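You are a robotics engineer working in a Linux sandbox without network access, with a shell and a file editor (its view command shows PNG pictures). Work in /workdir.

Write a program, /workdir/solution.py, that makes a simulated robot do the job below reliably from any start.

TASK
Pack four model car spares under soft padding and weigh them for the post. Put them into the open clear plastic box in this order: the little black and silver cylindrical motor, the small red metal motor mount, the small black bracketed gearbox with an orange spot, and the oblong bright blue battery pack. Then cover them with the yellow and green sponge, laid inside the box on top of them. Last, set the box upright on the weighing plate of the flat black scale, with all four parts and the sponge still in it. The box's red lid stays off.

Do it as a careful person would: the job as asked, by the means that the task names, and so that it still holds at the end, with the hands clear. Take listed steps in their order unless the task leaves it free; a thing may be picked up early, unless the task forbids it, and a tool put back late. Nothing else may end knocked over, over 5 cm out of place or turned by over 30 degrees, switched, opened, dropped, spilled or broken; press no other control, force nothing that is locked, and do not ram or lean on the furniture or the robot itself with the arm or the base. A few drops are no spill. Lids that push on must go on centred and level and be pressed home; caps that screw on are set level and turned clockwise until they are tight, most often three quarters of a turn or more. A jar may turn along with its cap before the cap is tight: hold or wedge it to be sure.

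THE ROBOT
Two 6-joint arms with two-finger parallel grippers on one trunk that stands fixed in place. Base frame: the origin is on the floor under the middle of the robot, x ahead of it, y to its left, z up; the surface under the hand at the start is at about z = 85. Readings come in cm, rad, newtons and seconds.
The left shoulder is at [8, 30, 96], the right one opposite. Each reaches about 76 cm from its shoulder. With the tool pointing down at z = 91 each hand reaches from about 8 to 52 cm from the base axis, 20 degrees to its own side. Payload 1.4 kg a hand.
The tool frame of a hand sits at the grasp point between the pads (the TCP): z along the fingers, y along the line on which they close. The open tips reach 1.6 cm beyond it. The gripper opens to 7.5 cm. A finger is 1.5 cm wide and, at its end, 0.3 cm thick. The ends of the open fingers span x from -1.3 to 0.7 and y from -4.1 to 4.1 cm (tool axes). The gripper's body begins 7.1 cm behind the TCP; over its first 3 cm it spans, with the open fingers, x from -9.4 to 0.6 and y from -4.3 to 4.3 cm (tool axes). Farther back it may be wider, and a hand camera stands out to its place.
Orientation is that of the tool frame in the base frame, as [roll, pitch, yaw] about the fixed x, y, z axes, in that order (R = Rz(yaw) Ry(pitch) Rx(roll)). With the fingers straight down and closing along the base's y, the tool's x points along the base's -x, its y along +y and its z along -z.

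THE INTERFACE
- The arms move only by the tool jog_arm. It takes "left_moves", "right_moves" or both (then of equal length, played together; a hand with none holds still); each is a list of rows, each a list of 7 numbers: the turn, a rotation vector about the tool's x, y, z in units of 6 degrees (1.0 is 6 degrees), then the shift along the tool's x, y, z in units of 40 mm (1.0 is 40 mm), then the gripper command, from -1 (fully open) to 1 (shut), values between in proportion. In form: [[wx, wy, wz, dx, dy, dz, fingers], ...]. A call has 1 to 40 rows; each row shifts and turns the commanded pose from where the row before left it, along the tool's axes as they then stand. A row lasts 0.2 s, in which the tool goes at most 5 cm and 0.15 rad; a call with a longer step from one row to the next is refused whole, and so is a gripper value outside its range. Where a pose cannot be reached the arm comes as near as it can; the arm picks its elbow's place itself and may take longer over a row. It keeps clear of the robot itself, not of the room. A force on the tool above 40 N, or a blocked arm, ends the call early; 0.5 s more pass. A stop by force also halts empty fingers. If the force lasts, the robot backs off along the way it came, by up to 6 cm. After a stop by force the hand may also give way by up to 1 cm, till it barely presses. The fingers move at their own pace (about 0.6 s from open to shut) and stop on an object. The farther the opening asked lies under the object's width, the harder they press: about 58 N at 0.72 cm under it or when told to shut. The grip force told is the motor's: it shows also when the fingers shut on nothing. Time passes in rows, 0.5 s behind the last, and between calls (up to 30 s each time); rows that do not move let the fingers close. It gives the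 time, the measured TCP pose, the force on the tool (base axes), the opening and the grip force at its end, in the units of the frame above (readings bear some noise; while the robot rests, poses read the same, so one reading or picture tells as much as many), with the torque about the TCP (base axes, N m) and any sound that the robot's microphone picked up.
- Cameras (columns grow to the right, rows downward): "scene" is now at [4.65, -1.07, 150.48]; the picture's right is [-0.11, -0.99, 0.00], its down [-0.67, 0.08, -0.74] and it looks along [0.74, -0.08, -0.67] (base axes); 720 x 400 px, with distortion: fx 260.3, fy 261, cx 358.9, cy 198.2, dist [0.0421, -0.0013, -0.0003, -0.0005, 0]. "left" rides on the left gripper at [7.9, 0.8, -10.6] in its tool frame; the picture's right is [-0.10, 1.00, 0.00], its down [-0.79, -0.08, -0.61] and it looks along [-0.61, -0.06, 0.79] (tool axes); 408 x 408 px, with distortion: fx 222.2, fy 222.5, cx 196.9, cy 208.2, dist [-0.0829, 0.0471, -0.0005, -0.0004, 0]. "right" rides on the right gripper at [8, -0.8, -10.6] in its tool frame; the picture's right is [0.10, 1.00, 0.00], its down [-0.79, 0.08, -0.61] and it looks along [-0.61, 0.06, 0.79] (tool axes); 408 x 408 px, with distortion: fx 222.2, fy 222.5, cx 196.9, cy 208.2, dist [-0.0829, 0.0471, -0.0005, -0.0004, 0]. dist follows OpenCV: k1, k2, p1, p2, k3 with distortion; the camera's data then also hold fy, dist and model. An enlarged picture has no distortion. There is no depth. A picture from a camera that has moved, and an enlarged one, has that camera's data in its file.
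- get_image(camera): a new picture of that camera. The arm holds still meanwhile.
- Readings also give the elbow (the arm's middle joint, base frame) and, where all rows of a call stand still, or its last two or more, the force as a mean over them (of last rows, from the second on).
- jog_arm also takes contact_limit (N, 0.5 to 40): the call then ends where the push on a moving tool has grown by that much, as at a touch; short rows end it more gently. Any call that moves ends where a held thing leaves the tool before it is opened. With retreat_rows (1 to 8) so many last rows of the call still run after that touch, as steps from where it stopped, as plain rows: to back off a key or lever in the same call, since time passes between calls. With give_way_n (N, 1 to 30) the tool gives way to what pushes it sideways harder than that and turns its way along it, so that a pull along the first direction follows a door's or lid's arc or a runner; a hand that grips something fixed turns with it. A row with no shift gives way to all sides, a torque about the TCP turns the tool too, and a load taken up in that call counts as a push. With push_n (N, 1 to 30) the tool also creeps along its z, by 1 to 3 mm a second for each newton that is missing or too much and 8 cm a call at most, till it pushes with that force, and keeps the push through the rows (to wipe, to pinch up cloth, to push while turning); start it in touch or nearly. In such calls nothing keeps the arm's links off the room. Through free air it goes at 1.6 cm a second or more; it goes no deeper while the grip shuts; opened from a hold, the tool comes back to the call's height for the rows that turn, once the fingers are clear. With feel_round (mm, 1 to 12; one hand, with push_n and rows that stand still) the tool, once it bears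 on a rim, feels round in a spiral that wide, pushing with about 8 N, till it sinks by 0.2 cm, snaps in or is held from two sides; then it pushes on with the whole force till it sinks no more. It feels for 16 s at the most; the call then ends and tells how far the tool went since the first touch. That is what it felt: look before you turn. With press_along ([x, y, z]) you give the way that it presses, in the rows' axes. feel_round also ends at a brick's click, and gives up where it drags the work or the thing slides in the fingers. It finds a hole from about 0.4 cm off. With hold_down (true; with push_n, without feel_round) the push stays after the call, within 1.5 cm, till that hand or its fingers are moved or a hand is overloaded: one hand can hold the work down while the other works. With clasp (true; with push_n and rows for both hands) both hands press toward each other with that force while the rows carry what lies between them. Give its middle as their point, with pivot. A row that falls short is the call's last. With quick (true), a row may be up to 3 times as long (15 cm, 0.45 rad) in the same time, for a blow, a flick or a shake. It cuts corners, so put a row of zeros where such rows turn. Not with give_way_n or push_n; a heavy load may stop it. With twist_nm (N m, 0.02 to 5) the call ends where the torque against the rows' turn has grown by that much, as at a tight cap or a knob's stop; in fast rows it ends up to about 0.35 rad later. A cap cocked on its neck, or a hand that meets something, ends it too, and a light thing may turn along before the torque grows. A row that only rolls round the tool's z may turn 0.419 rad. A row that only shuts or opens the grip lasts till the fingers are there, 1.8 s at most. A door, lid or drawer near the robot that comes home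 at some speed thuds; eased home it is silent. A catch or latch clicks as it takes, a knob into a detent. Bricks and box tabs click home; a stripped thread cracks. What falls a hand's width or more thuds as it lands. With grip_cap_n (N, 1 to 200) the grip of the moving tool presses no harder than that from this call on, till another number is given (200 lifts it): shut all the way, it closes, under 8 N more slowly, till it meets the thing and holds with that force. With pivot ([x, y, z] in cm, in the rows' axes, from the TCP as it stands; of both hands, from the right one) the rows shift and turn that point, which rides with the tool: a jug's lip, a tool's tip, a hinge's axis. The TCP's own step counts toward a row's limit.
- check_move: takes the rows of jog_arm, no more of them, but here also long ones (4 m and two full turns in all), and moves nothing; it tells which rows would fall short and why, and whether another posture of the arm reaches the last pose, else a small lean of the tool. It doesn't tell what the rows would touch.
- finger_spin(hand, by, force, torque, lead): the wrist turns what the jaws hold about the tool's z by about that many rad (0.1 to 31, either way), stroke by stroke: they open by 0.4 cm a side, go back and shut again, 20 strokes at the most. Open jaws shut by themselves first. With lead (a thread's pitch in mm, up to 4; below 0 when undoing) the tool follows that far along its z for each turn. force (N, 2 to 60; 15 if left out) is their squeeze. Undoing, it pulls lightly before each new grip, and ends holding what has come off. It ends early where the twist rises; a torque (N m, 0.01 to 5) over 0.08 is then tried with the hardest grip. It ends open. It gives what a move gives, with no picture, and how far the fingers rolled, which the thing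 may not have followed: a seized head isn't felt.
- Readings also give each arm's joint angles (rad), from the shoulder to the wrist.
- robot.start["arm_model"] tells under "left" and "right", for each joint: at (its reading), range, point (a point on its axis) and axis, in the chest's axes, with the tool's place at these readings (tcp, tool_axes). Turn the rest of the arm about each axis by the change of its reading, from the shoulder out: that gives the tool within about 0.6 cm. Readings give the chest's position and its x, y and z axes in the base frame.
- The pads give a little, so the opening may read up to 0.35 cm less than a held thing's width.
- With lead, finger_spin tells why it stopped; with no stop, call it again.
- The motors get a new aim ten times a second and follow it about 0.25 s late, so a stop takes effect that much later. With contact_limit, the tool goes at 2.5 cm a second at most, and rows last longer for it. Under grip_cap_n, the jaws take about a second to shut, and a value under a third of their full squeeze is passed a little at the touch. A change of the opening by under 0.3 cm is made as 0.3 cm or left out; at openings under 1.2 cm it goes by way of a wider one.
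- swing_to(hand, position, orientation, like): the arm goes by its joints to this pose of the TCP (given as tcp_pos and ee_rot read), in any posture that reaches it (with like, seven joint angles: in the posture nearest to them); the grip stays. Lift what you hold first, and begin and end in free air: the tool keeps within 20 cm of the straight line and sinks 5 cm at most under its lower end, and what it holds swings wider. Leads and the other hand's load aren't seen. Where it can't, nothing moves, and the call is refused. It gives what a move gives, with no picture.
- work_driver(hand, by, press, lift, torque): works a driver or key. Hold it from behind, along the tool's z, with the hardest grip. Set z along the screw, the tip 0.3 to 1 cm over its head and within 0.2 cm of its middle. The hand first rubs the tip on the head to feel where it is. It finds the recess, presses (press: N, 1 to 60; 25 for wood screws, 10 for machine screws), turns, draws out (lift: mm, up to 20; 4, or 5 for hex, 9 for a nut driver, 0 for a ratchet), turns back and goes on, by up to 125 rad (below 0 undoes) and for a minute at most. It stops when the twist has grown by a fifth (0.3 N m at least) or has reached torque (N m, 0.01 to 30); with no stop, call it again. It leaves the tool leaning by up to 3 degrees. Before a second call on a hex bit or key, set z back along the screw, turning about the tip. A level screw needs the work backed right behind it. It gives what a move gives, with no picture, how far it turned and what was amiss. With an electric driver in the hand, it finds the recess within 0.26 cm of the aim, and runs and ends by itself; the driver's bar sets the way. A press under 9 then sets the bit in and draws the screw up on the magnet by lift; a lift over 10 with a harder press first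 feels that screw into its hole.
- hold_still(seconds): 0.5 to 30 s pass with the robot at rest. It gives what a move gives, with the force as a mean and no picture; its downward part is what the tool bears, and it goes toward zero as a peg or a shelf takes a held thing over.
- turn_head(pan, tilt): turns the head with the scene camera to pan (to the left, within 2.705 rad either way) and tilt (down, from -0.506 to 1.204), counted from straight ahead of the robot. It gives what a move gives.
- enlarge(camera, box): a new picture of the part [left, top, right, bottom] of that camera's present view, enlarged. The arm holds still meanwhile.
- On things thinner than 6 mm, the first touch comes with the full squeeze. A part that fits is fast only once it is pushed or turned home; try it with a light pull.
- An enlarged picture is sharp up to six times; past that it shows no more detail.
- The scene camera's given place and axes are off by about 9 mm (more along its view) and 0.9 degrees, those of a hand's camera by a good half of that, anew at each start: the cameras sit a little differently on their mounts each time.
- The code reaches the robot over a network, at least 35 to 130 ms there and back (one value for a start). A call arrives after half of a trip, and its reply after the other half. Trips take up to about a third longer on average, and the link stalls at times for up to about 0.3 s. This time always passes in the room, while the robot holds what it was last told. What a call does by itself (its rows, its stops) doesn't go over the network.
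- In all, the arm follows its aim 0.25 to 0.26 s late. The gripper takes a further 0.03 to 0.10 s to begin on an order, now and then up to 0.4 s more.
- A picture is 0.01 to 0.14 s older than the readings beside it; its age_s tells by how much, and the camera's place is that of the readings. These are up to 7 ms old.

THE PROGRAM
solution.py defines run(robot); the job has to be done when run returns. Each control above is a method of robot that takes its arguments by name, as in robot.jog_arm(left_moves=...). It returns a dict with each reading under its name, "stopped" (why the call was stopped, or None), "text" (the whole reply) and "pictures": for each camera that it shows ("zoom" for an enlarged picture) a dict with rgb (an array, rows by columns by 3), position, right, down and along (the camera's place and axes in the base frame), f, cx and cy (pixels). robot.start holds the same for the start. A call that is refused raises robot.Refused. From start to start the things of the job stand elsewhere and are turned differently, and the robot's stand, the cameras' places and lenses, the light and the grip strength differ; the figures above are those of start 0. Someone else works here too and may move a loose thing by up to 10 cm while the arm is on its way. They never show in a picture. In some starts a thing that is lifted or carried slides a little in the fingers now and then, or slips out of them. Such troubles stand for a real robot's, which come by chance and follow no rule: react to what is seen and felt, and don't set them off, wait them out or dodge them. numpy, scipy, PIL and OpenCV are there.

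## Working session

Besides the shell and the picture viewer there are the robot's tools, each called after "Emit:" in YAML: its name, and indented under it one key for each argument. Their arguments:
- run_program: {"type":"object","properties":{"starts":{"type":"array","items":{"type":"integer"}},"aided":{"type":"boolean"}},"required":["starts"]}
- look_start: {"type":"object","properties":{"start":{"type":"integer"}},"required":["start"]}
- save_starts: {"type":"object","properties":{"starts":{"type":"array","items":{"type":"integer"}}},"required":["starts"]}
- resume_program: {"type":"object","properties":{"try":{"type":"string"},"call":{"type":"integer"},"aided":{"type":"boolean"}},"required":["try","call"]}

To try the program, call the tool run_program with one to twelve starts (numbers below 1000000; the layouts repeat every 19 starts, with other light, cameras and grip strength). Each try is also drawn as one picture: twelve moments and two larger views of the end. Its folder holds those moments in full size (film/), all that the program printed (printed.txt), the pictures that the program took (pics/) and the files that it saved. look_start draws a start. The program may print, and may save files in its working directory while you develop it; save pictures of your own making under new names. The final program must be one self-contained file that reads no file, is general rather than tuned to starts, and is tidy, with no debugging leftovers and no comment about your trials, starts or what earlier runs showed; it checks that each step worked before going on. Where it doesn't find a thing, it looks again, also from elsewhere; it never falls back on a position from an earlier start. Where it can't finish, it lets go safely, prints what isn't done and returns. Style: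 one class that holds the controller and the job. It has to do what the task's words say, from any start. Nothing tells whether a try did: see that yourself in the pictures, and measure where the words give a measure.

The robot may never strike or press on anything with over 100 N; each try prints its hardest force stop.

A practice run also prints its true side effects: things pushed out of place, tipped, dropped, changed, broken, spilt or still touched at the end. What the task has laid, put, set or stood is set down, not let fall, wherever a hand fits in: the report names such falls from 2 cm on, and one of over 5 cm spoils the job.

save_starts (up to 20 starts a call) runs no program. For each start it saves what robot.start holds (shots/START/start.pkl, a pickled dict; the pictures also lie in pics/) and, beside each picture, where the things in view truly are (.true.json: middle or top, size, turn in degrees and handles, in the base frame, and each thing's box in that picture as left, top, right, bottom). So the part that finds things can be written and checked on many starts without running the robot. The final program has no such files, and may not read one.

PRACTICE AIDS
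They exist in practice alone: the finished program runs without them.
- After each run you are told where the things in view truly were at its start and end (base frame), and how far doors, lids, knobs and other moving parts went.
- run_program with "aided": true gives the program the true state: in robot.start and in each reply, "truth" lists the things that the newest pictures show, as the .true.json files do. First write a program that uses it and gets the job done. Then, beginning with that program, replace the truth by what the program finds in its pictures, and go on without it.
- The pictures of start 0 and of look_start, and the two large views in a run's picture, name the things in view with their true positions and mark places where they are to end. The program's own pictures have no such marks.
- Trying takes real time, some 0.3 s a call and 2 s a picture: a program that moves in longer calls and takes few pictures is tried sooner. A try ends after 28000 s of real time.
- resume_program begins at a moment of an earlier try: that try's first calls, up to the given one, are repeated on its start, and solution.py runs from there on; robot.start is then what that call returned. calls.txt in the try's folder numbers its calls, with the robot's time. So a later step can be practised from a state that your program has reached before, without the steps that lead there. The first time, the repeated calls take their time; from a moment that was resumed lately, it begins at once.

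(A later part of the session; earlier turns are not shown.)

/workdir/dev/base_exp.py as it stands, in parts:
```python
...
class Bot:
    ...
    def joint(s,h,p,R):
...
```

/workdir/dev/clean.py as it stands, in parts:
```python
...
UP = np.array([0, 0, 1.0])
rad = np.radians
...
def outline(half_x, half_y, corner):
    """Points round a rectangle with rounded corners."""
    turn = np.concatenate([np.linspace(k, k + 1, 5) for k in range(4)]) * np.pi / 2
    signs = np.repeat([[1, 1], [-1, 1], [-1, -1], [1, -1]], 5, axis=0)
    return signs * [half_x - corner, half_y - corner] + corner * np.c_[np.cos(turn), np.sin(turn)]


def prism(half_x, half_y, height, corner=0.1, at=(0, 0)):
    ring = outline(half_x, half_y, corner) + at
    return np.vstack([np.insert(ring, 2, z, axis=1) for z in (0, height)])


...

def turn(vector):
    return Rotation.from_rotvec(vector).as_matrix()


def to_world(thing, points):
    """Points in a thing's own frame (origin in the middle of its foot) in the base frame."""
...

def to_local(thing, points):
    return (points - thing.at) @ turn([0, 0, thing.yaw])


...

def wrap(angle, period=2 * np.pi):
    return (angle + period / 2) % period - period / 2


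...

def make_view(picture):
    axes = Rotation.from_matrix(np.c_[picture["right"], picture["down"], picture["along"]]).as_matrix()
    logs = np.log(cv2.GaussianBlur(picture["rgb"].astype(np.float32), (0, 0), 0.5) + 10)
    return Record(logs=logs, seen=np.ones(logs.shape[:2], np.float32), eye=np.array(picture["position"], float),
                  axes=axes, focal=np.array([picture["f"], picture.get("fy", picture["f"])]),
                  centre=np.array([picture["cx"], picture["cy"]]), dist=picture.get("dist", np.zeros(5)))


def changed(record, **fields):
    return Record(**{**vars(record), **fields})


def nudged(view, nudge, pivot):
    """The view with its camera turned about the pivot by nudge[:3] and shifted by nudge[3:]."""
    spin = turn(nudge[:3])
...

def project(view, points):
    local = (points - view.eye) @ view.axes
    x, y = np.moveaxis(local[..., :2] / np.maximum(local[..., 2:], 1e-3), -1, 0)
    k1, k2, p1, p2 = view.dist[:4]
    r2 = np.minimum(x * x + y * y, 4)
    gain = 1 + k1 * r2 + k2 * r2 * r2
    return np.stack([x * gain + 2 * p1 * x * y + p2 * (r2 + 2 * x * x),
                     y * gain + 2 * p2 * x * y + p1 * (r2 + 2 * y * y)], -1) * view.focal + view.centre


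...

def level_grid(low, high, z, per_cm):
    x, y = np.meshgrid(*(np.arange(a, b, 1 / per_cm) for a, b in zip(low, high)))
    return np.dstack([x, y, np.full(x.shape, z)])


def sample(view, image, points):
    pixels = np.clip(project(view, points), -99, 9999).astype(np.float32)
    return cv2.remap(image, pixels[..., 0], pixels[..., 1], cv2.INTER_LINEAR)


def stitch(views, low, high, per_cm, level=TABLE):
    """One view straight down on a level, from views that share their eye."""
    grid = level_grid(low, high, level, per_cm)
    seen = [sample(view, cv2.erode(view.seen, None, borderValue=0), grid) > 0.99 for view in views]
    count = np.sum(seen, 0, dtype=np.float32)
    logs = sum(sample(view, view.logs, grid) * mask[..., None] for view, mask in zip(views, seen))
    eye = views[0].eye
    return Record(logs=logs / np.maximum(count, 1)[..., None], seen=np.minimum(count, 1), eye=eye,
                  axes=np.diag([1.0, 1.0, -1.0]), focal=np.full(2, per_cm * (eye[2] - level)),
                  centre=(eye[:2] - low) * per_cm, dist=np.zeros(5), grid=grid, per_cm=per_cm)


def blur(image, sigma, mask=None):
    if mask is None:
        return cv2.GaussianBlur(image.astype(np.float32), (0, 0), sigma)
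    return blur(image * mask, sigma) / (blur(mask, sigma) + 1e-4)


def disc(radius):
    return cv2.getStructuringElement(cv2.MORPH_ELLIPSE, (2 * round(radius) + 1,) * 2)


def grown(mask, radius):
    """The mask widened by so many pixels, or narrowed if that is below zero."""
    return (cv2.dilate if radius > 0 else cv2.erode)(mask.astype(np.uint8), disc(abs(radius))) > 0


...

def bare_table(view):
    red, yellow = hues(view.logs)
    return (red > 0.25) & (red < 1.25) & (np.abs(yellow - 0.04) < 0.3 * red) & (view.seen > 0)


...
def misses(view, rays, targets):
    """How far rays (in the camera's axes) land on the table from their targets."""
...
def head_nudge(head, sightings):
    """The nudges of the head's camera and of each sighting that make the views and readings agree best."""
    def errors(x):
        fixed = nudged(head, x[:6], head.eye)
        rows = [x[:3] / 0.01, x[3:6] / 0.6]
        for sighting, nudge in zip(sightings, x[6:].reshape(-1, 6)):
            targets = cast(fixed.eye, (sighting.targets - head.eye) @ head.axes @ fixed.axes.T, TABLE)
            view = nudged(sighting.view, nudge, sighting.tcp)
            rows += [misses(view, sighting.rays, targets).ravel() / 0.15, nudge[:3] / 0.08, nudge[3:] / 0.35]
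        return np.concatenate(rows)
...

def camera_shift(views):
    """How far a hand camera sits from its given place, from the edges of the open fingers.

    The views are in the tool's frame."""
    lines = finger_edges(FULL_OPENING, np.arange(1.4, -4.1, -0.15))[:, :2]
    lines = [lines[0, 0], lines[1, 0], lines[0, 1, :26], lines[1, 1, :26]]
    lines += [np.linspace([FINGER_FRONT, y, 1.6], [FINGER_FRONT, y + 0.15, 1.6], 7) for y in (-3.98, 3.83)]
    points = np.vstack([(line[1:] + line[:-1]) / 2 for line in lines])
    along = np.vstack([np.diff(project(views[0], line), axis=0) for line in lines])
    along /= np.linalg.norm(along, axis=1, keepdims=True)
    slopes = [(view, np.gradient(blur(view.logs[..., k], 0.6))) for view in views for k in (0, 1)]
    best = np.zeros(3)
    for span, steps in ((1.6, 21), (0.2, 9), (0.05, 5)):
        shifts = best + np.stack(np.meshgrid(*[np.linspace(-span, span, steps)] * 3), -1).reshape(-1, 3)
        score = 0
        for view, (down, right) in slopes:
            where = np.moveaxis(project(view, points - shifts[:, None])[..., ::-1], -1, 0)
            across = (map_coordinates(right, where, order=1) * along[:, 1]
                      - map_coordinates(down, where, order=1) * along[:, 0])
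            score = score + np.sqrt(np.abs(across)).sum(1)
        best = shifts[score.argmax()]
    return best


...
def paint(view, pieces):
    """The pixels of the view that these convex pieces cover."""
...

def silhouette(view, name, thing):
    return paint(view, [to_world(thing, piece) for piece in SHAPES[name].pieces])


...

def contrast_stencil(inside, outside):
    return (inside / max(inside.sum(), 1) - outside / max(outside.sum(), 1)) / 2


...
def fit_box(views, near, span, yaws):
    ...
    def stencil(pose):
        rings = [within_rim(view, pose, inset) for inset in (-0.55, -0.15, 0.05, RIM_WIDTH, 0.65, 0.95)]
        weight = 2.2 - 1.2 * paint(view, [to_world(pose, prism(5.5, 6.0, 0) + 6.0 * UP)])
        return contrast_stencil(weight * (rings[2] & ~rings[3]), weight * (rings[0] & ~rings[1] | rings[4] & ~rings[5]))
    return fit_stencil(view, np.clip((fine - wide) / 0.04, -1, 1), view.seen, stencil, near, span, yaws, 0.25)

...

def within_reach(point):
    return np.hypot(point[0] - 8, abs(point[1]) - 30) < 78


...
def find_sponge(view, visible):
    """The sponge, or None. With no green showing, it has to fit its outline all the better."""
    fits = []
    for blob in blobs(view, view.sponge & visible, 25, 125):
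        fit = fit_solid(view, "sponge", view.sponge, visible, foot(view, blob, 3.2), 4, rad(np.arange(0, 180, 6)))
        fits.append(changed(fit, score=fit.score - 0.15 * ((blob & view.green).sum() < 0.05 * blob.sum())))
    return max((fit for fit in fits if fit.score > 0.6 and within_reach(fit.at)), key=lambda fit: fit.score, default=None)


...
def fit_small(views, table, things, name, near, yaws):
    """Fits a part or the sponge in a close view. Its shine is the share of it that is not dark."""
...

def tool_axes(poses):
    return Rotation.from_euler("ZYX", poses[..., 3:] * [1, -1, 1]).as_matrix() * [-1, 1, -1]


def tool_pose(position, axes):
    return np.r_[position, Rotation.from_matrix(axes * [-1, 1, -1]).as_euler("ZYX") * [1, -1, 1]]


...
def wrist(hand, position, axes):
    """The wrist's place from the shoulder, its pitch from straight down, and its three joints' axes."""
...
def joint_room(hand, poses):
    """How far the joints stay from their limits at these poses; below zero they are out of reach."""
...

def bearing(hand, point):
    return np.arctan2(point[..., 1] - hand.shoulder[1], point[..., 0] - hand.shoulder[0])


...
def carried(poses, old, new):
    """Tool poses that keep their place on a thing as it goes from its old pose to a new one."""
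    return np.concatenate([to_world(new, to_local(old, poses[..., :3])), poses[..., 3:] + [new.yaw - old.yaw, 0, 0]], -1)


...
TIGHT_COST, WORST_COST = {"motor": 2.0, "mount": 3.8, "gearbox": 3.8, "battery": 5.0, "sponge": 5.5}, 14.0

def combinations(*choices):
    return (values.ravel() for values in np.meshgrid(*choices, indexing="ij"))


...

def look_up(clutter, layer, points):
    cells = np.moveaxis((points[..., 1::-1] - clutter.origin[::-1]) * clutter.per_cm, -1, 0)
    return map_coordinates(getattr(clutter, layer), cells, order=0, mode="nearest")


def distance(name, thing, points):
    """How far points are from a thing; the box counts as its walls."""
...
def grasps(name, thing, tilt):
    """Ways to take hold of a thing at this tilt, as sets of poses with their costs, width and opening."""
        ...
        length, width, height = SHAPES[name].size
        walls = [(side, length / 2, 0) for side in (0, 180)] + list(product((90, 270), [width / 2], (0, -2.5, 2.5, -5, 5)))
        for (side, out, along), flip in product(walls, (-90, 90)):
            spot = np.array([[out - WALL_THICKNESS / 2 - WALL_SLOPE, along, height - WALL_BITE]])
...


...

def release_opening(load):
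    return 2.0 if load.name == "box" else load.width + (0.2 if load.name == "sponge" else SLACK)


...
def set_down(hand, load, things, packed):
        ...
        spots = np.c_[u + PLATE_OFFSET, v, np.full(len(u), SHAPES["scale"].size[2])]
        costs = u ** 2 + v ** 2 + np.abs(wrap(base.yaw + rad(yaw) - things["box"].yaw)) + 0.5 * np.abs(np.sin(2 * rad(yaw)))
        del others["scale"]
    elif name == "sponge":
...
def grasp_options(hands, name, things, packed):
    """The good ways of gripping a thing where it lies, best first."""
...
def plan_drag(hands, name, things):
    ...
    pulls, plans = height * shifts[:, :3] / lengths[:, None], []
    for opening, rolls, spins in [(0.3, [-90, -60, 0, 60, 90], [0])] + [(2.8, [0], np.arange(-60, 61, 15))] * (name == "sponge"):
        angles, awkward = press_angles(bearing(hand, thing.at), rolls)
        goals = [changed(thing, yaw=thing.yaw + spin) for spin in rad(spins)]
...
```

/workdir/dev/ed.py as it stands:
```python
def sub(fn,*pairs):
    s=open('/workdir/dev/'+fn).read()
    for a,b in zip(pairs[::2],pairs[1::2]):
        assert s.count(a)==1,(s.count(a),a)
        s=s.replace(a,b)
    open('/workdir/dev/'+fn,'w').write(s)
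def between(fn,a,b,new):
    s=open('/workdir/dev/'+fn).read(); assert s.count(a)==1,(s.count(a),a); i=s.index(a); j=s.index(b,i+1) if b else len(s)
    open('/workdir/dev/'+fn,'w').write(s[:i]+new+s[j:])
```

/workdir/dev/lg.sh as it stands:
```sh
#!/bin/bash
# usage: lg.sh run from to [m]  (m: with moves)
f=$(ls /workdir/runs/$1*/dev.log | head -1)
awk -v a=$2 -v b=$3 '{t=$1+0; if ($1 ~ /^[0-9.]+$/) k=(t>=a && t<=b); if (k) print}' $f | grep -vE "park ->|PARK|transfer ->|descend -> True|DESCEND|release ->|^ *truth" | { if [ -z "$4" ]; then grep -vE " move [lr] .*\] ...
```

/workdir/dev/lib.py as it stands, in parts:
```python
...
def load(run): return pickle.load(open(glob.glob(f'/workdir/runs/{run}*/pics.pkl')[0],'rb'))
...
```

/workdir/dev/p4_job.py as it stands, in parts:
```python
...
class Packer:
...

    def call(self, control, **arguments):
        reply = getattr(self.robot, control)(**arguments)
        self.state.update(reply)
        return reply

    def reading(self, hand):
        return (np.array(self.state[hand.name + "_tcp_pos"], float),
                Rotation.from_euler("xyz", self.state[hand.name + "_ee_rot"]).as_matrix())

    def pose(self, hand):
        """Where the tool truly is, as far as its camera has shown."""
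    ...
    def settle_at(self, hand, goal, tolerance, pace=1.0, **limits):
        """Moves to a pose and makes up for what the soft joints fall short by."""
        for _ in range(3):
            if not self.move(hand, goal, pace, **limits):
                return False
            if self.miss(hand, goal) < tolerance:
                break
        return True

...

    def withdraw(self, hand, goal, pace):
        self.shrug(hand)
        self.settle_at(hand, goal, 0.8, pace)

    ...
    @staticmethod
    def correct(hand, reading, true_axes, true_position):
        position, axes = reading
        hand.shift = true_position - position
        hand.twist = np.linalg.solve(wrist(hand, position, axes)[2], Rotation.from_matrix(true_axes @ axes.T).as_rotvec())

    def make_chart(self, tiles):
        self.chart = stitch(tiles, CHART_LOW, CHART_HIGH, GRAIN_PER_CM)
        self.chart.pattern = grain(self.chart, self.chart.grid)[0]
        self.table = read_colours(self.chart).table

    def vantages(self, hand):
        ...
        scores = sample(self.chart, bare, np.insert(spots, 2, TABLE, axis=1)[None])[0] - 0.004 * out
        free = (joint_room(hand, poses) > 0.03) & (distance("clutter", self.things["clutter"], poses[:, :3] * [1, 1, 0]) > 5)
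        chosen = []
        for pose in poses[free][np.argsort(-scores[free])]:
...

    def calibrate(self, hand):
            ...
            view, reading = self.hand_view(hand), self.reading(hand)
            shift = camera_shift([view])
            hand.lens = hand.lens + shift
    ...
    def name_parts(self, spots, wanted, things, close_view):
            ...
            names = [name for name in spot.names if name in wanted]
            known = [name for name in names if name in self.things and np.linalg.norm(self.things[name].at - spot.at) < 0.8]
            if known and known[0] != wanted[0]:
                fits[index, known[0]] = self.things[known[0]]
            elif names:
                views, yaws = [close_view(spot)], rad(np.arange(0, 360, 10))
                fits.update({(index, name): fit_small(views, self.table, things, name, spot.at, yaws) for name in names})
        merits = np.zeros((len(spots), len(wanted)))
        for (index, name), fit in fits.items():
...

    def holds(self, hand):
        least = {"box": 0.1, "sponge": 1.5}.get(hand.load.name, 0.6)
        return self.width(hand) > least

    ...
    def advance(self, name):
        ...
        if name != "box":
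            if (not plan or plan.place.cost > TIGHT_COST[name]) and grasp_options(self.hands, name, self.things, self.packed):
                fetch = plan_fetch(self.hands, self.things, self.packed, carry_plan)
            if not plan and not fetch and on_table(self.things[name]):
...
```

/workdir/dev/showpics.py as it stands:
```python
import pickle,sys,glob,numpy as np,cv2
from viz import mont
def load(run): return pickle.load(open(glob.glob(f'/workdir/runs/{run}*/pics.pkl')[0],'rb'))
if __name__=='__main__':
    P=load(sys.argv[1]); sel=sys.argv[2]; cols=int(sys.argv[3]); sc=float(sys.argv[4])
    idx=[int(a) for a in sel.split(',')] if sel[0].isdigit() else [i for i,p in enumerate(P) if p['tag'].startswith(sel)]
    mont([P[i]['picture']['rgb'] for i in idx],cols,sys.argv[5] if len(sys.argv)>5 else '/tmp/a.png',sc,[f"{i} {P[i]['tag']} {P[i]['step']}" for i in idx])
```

Emit:
resume_program:
  try: "023_start223"
  call: 185
  aided: true

```text
start 223: the program ran to its end; ended at 686 s after 103 calls; force stops 0; side effects: none; picture: runs/024_start223/film.png
truly, at the start (base frame, cm): brushless motor middle [43.3, 12.7, 85.8], turned 22.0 degrees; food box middle [54.7, -9.1, 88.0], turned -53.0 degrees; motor mount middle [53.9, 22.7, 85.5], turned -35.0 degrees; small bracketed gearbox middle [47.1, 8.3, 85.6], turned 28.0 degrees; small battery pack middle [47.7, 16.3, 85.5], turned -166.0 degrees; sponge middle [76.7, -24.9, 86.6]; scale pan top [66.6, 3.0, 86.8], turned 135.0 degrees; pickup body shell middle [69.6, 35.0, 88.8], turned -45.0 degrees; scale tare button middle [70.1, 14.2, 86.9], slid to -0.0 (shut 0.0, open 0.2); scale middle [67.9, 4.2, 85.9], turned 135.0 degrees
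truly, at the end (base frame, cm): brushless motor middle [46.2, 3.3, 86.2], turned 41.0 degrees; food box middle [50.0, -1.2, 88.0], turned -49.0 degrees; motor mount middle [51.5, 0.1, 85.9], turned -138.0 degrees; small bracketed gearbox middle [48.6, -2.2, 86.0], turned 12.0 degrees; small battery pack middle [47.7, 16.3, 85.5], turned -166.0 degrees; sponge middle [76.7, -24.9, 86.6]; scale pan top [66.6, 3.0, 86.8], turned 135.0 degrees
truly, parts that move: scale tare button slides from 0 (shut) to 2 (open) mm: -0 at the start, -0 to -0 on the way, -0 at the end; throttle stick turns from 0 (shut) to 25 (open) degrees: 0 at the start, 0 to 0 on the way, 0 at the end; radio power switch slides from 0 (shut) to 10 (open) mm: 0 at the start, 0 to 0 on the way, 0 at the end; steering stick turns from 0 (shut) to 25 (open) degrees: -0 at the start, -0 to -0 on the way, -0 at the end
Not done: gearbox, battery, sponge, box (the gearbox is not to be seen).
```

```bash
cd /workdir/dev; W=200 ./lg.sh 024 420 700 | grep -E "IS_PL|is_pl|SEARCH|search|find_packed|pic .*look|survey" | cut -c1-150; python3 showpics.py 024 look 6 0.55
```

```text
 461.6 survey box:(50.00,-1.12 y-50 s0.54) scale:(67.37,4.14 y44 s0.96) sponge:(76.09,-24.35 y69 s0.92) battery:(48.08,16.07 y12 s0.95 sh0.26) 
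 461.6 IS_PLACED motor None
 461.6 find_packed motor -> None
 461.6 is_placed -> False
 461.6 SEARCH motor
 461.6 survey box:(50.00,-1.12 y-50 s0.54) scale:(67.37,4.14 y44 s0.96) sponge:(76.09,-24.35 y69 s0.92) battery:(48.08,16.07 y12 s0.95 sh0.26) 
 469.9 pic 10 lookl
 483.8 pic 11 lookr
 495.8 pic 12 lookl
 507.4 pic 13 lookr
 517.9 pic 14 lookl
 529.8 pic 15 lookr
 542.1 pic 16 lookl
 555.0 pic 17 lookl
 568.2 pic 18 lookl
 575.3 find_packed motor -> (-0.71,-1.12,0.4 y-33 s0.60)
 575.3 search -> (-0.71,-1.12,0.4 y-33 s0.60)
 575.3 IS_PLACED motor (-0.71,-1.12,0.4 y-33 s0.60)
 575.3 find_packed motor -> None
 575.3 is_placed -> True
 575.3 IS_PLACED mount None
 575.3 find_packed mount -> (0.23,2.10,0.4 y-86 s0.83)
 575.3 find_packed motor -> None
 575.3 is_placed -> True
 575.3 IS_PLACED gearbox None
 575.3 find_packed gearbox -> None
 575.3 find_packed motor -> None
 575.3 find_packed mount -> (0.15,2.09,0.4 y-86 s0.84)
 575.3 is_placed -> False
 575.3 SEARCH gearbox
 575.3 survey box:(50.00,-1.12 y-50 s0.54) scale:(67.37,4.14 y44 s0.96) sponge:(76.09,-24.35 y69 s0.92) battery:(48.08,16.07 y12 s0.95 sh0.26) 
 581.8 pic 23 lookl
 594.5 pic 24 lookr
 607.3 pic 25 lookl
 619.5 pic 26 lookr
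 629.4 pic 27 lookl
 641.4 pic 28 lookr
 652.9 pic 29 lookl
 665.8 pic 30 lookl
 679.0 pic 31 lookl
 686.1 find_packed gearbox -> (-6.22,0.80,0.4 y132 s0.41)
 laid = self.search(missing[0])
 File "solution.py", line 1251, in search
```

View /tmp/a.png

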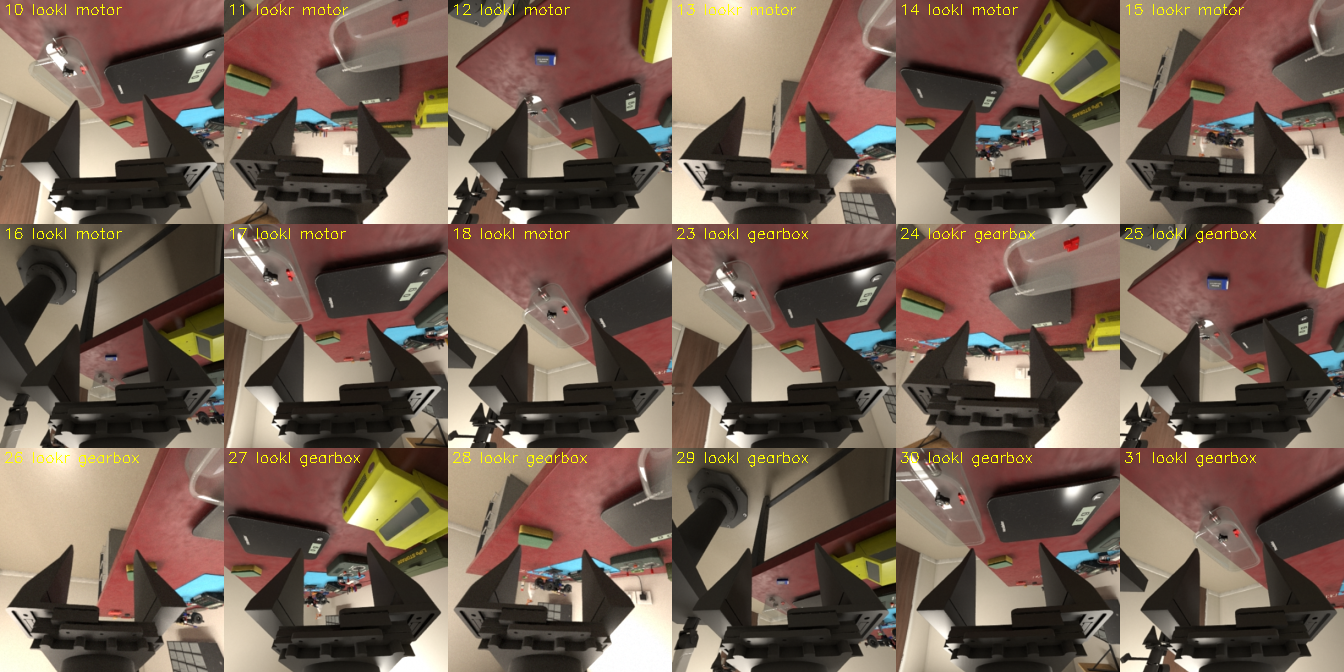

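```bash
cd /workdir/dev; for f in p1_head.py p2_find.py p3_plan.py p4_job.py; do awk -v f=$f 'length>120{print f":"NR": "length}' $f; done | tr '\n' ' '; echo; python3 -m pyflakes clean.py 2>&1 | head; python3 - <<'E'
import ast,re
s=open('clean.py').read(); t=ast.parse(s)
names=[]
for n in ast.walk(t):
    if isinstance(n,ast.FunctionDef): names.append(n.name)
for n in t.body:
    if isinstance(n,ast.Assign):
        for x in ast.walk(n.targets[0]):
            if isinstance(x,ast.Name): names.append(x.id)
print([n for n in names if len(re.findall(r'\b'+n+r'\b',s))<2])
print([n.name for n in ast.walk(t) if isinstance(n,ast.FunctionDef) and not ast.get_docstring(n)])
E
cp -r /workdir/dev /workdir/dev_backup7
```

```text
p1_head.py:261: 122 p2_find.py:156: 122 p3_plan.py:89: 121 p3_plan.py:180: 123 p3_plan.py:236: 124 p3_plan.py:370: 129 p4_job.py:163: 122 p4_job.py:177: 125 p4_job.py:294: 124 p4_job.py:299: 121 p4_job.py:524: 126 
python3.13: No module named pyflakes
['__init__']
['prism', 'turn', 'to_local', 'wrap', 'make_view', 'changed', 'project', 'level_grid', 'sample', 'blur', 'disc', 'bare_table', 'silhouette', 'contrast_stencil', 'on_table', 'within_reach', 'tool_axes', 'tool_pose', 'bearing', 'combinations', 'look_up', 'fingertips', 'release_opening', 'raised', 'run', 'errors', 'stencil', 'stencil', 'display', '__init__', 'call', 'reading', 'withdraw', 'set_fingers', 'width', 'correct', 'make_chart', 'holds']
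```

```bash
cd /workdir/dev; python3 - <<'E'
from ed import *
sub('p1_head.py',
'''        for _ in range(3):
            nudge = least_squares(
                lambda x: np.r_[misses(nudged(view, x, pivot), rays, targets)[good].ravel() * 1.5 / tolerance, x / doubt],
                nudge, loss="soft_l1").x
            good = np.linalg.norm(misses(nudged(view, nudge, pivot), rays, targets), axis=1) < tolerance
''','''
        def errors(x):
            return misses(nudged(view, x, pivot), rays, targets) / tolerance
        for _ in range(3):
            nudge = least_squares(lambda x: np.r_[1.5 * errors(x)[good].ravel(), x / doubt], nudge, loss="soft_l1").x
            good = np.linalg.norm(errors(nudge), axis=1) < 1
''',
'''    turn = np.concatenate([np.linspace(k, k + 1, 5) for k in range(4)]) * np.pi / 2''','''    arcs = np.concatenate([np.linspace(k, k + 1, 5) for k in range(4)]) * np.pi / 2''',
'np.c_[np.cos(turn), np.sin(turn)]','np.c_[np.cos(arcs), np.sin(arcs)]',
'''corner=0.1, at=(0, 0)):
''','''corner=0.1, at=(0, 0)):
    """An upright block with rounded corners."""
''',
'''def turn(vector):
''','''def turn(vector):
    """The matrix of a rotation vector."""
''',
'''def to_local(thing, points):
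''','''def to_local(thing, points):
    """Points of the base frame in a thing's own frame."""
''',
'''def wrap(angle, period=2 * np.pi):
    return (angle + period / 2) % period - period / 2
''','''def wrap(angle):
    return (angle + np.pi) % (2 * np.pi) - np.pi
''',
'''def make_view(picture):
''','''def make_view(picture):
    """A picture's camera, the logarithms of its colours, and a mask of the pixels that count."""
''',
'''def changed(record, **fields):
    return Record(**{**vars(record), **fields})


''','',
'''def turn(vector):''','''def changed(record, **fields):
    """A copy of a record with these fields set."""
    return Record(**{**vars(record), **fields})


def turn(vector):''',
'''def project(view, points):
''','''def project(view, points):
    """The pixels at which the view shows these points."""
''',
'''def level_grid(low, high, z, per_cm):
    x, y = np.meshgrid(*(np.arange(a, b, 1 / per_cm) for a, b in zip(low, high)))
    return np.dstack([x, y, np.full(x.shape, z)])


def sample(view, image, points):
''','''def sample(view, image, points):
    """The values that an image of this view has at a grid of points."""
''',
'''    grid = level_grid(low, high, level, per_cm)
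''','''    x, y = np.meshgrid(*(np.arange(a, b, 1 / per_cm) for a, b in zip(low, high)))
    grid = np.dstack([x, y, np.full(x.shape, level)])
''',
'''def blur(image, sigma, mask=None):
''','''def blur(image, sigma, mask=None):
    """The image smoothed, from the masked pixels alone if there is a mask."""
''',
'''def disc(radius):
    return cv2.getStructuringElement(cv2.MORPH_ELLIPSE, (2 * round(radius) + 1,) * 2)


''','',
'''    return (cv2.dilate if radius > 0 else cv2.erode)(mask.astype(np.uint8), disc(abs(radius))) > 0
''','''    disc = cv2.getStructuringElement(cv2.MORPH_ELLIPSE, (2 * round(abs(radius)) + 1,) * 2)
    return (cv2.dilate if radius > 0 else cv2.erode)(mask.astype(np.uint8), disc) > 0
''',
'''def bare_table(view):
''','''def bare_table(view):
    """The pixels that have the table's colour."""
''',
'''def camera_shift(views):
    """How far a hand camera sits from its given place, from the edges of the open fingers.

    The views are in the tool's frame."""''','''def camera_shift(view):
    """How far a hand camera sits from its given place, by the open fingers' edges in a view in the tool's frame."""''',
'project(views[0], line)','project(view, line)',
'''    slopes = [(view, np.gradient(blur(view.logs[..., k], 0.6))) for view in views for k in (0, 1)]
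''','''    slopes = [np.gradient(blur(view.logs[..., k], 0.6)) for k in (0, 1)]
''',
'''        score = 0
        for view, (down, right) in slopes:
            where = np.moveaxis(project(view, points - shifts[:, None])[..., ::-1], -1, 0)
''','''        where, score = np.moveaxis(project(view, points - shifts[:, None])[..., ::-1], -1, 0), 0
        for down, right in slopes:
''')
sub('p2_find.py',
'''    return max((fit for fit in fits if fit.score > 0.6 and within_reach(fit.at)), key=lambda fit: fit.score, default=None)
''','''    fits = [fit for fit in fits if fit.score > 0.6 and within_reach(fit.at)]
    return max(fits, key=lambda fit: fit.score, default=None)
''',
'''def silhouette(view, name, thing):
''','''def silhouette(view, name, thing):
    """The pixels that a thing covers."""
''',
'''def contrast_stencil(inside, outside):
''','''def contrast_stencil(inside, outside):
    """Weights that give half the difference between the means of two regions."""
''',
'''        weight = 2.2 - 1.2 * paint(view, [to_world(pose, prism(5.5, 6.0, 0) + 6.0 * UP)])
        return contrast_stencil(weight * (rings[2] & ~rings[3]), weight * (rings[0] & ~rings[1] | rings[4] & ~rings[5]))
''','''        rim, flanks = rings[2] & ~rings[3], rings[0] & ~rings[1] | rings[4] & ~rings[5]
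        weight = 2.2 - 1.2 * paint(view, [to_world(pose, prism(5.5, 6.0, 0) + 6.0 * UP)])
        return contrast_stencil(weight * rim, weight * flanks)
''',
'''def within_reach(point):
''','''def within_reach(point):
    """Whether a point is near enough to a shoulder to be a part of the job."""
''')
sub('p3_plan.py',
'''    return np.concatenate([to_world(new, to_local(old, poses[..., :3])), poses[..., 3:] + [new.yaw - old.yaw, 0, 0]], -1)
''','''    positions = to_world(new, to_local(old, poses[..., :3]))
    return np.concatenate([positions, poses[..., 3:] + [new.yaw - old.yaw, 0, 0]], -1)
''',
'''        walls = [(side, length / 2, 0) for side in (0, 180)] + list(product((90, 270), [width / 2], (0, -2.5, 2.5, -5, 5)))
''','''        walls = [*product((0, 180), [length / 2], [0]), *product((90, 270), [width / 2], (0, -2.5, 2.5, -5, 5))]
''',
'''        costs = u ** 2 + v ** 2 + np.abs(wrap(base.yaw + rad(yaw) - things["box"].yaw)) + 0.5 * np.abs(np.sin(2 * rad(yaw)))
''','''        spin = wrap(base.yaw + rad(yaw) - things["box"].yaw)
        costs = u ** 2 + v ** 2 + np.abs(spin) + 0.5 * np.abs(np.sin(2 * rad(yaw)))
''',
'''    for opening, rolls, spins in [(0.3, [-90, -60, 0, 60, 90], [0])] + [(2.8, [0], np.arange(-60, 61, 15))] * (name == "sponge"):
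''','''    shut, spread = (0.3, [-90, -60, 0, 60, 90], [0]), (2.8, [0], np.arange(-60, 61, 15))
    for opening, rolls, spins in (shut, spread) if name == "sponge" else (shut,):
''',
'''def tool_axes(poses):
''','''def tool_axes(poses):
    """The tool's axes, as columns, for each pose."""
''',
'''def tool_pose(position, axes):
''','''def tool_pose(position, axes):
    """The pose of a tool that has this position and these axes."""
''',
'''def bearing(hand, point):
''','''def bearing(hand, point):
    """The direction of a point from the arm's upright axis."""
''',
'''def combinations(*choices):
''','''def combinations(*choices):
    """Every combination of the choices, as one flat array for each choice."""
''',
'''def look_up(clutter, layer, points):
''','''def look_up(clutter, layer, points):
    """The values of one layer of the clutter map under these points."""
''',
'''def release_opening(load):
''','''def release_opening(load):
    """The opening that just frees the load."""
''')
sub('p4_job.py',
'''        hand.shift = true_position - position
        hand.twist = np.linalg.solve(wrist(hand, position, axes)[2], Rotation.from_matrix(true_axes @ axes.T).as_rotvec())
''','''        error = Rotation.from_matrix(true_axes @ axes.T).as_rotvec()
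        hand.shift, hand.twist = true_position - position, np.linalg.solve(wrist(hand, position, axes)[2], error)
''',
'''    def correct(hand, reading, true_axes, true_position):
''','''    def correct(hand, reading, true_axes, true_position):
        """Notes by how much the hand's readings are off: a shift, and a twist of each wrist joint."""
''',
'''        free = (joint_room(hand, poses) > 0.03) & (distance("clutter", self.things["clutter"], poses[:, :3] * [1, 1, 0]) > 5)
''','''        free = (joint_room(hand, poses) > 0.03) & (look_up(self.things["clutter"], "gaps", poses) > 5)
''',
'''            known = [name for name in names if name in self.things and np.linalg.norm(self.things[name].at - spot.at) < 0.8]
''','''            known = [name for name in names
                     if name in self.things and np.linalg.norm(self.things[name].at - spot.at) < 0.8]
''',
'''                fits.update({(index, name): fit_small(views, self.table, things, name, spot.at, yaws) for name in names})
''','''                for name in names:
                    fits[index, name] = fit_small(views, self.table, things, name, spot.at, yaws)
''',
'''            if (not plan or plan.place.cost > TIGHT_COST[name]) and grasp_options(self.hands, name, self.things, self.packed):
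''','''            awkward = not plan or plan.place.cost > TIGHT_COST[name]
            if awkward and grasp_options(self.hands, name, self.things, self.packed):
''',
'camera_shift([view])','camera_shift(view)',
'''    def call(self, control, **arguments):
''','''    def call(self, control, **arguments):
        """Uses one of the robot's controls and keeps its readings."""
''',
'''    def reading(self, hand):
''','''    def reading(self, hand):
        """The tool's position and axes as the motors tell them."""
''',
'''    def withdraw(self, hand, goal, pace):
''','''    def withdraw(self, hand, goal, pace):
        """Goes up to a pose from a touch."""
''',
'''    def make_chart(self, tiles):
''','''    def make_chart(self, tiles):
        """Joins the head's views into a chart of the table, with its grain and its outline."""
''',
'''    def holds(self, hand):
''','''    def holds(self, hand):
        """Whether the load still keeps the fingers apart."""
''')
E
grep -n "wrap(.*, np.pi\|disc(\|level_grid" p[1-4]*.py; ./build.sh; awk 'length>120{print NR": "length}' clean.py
```

```text
1565 clean.py
```

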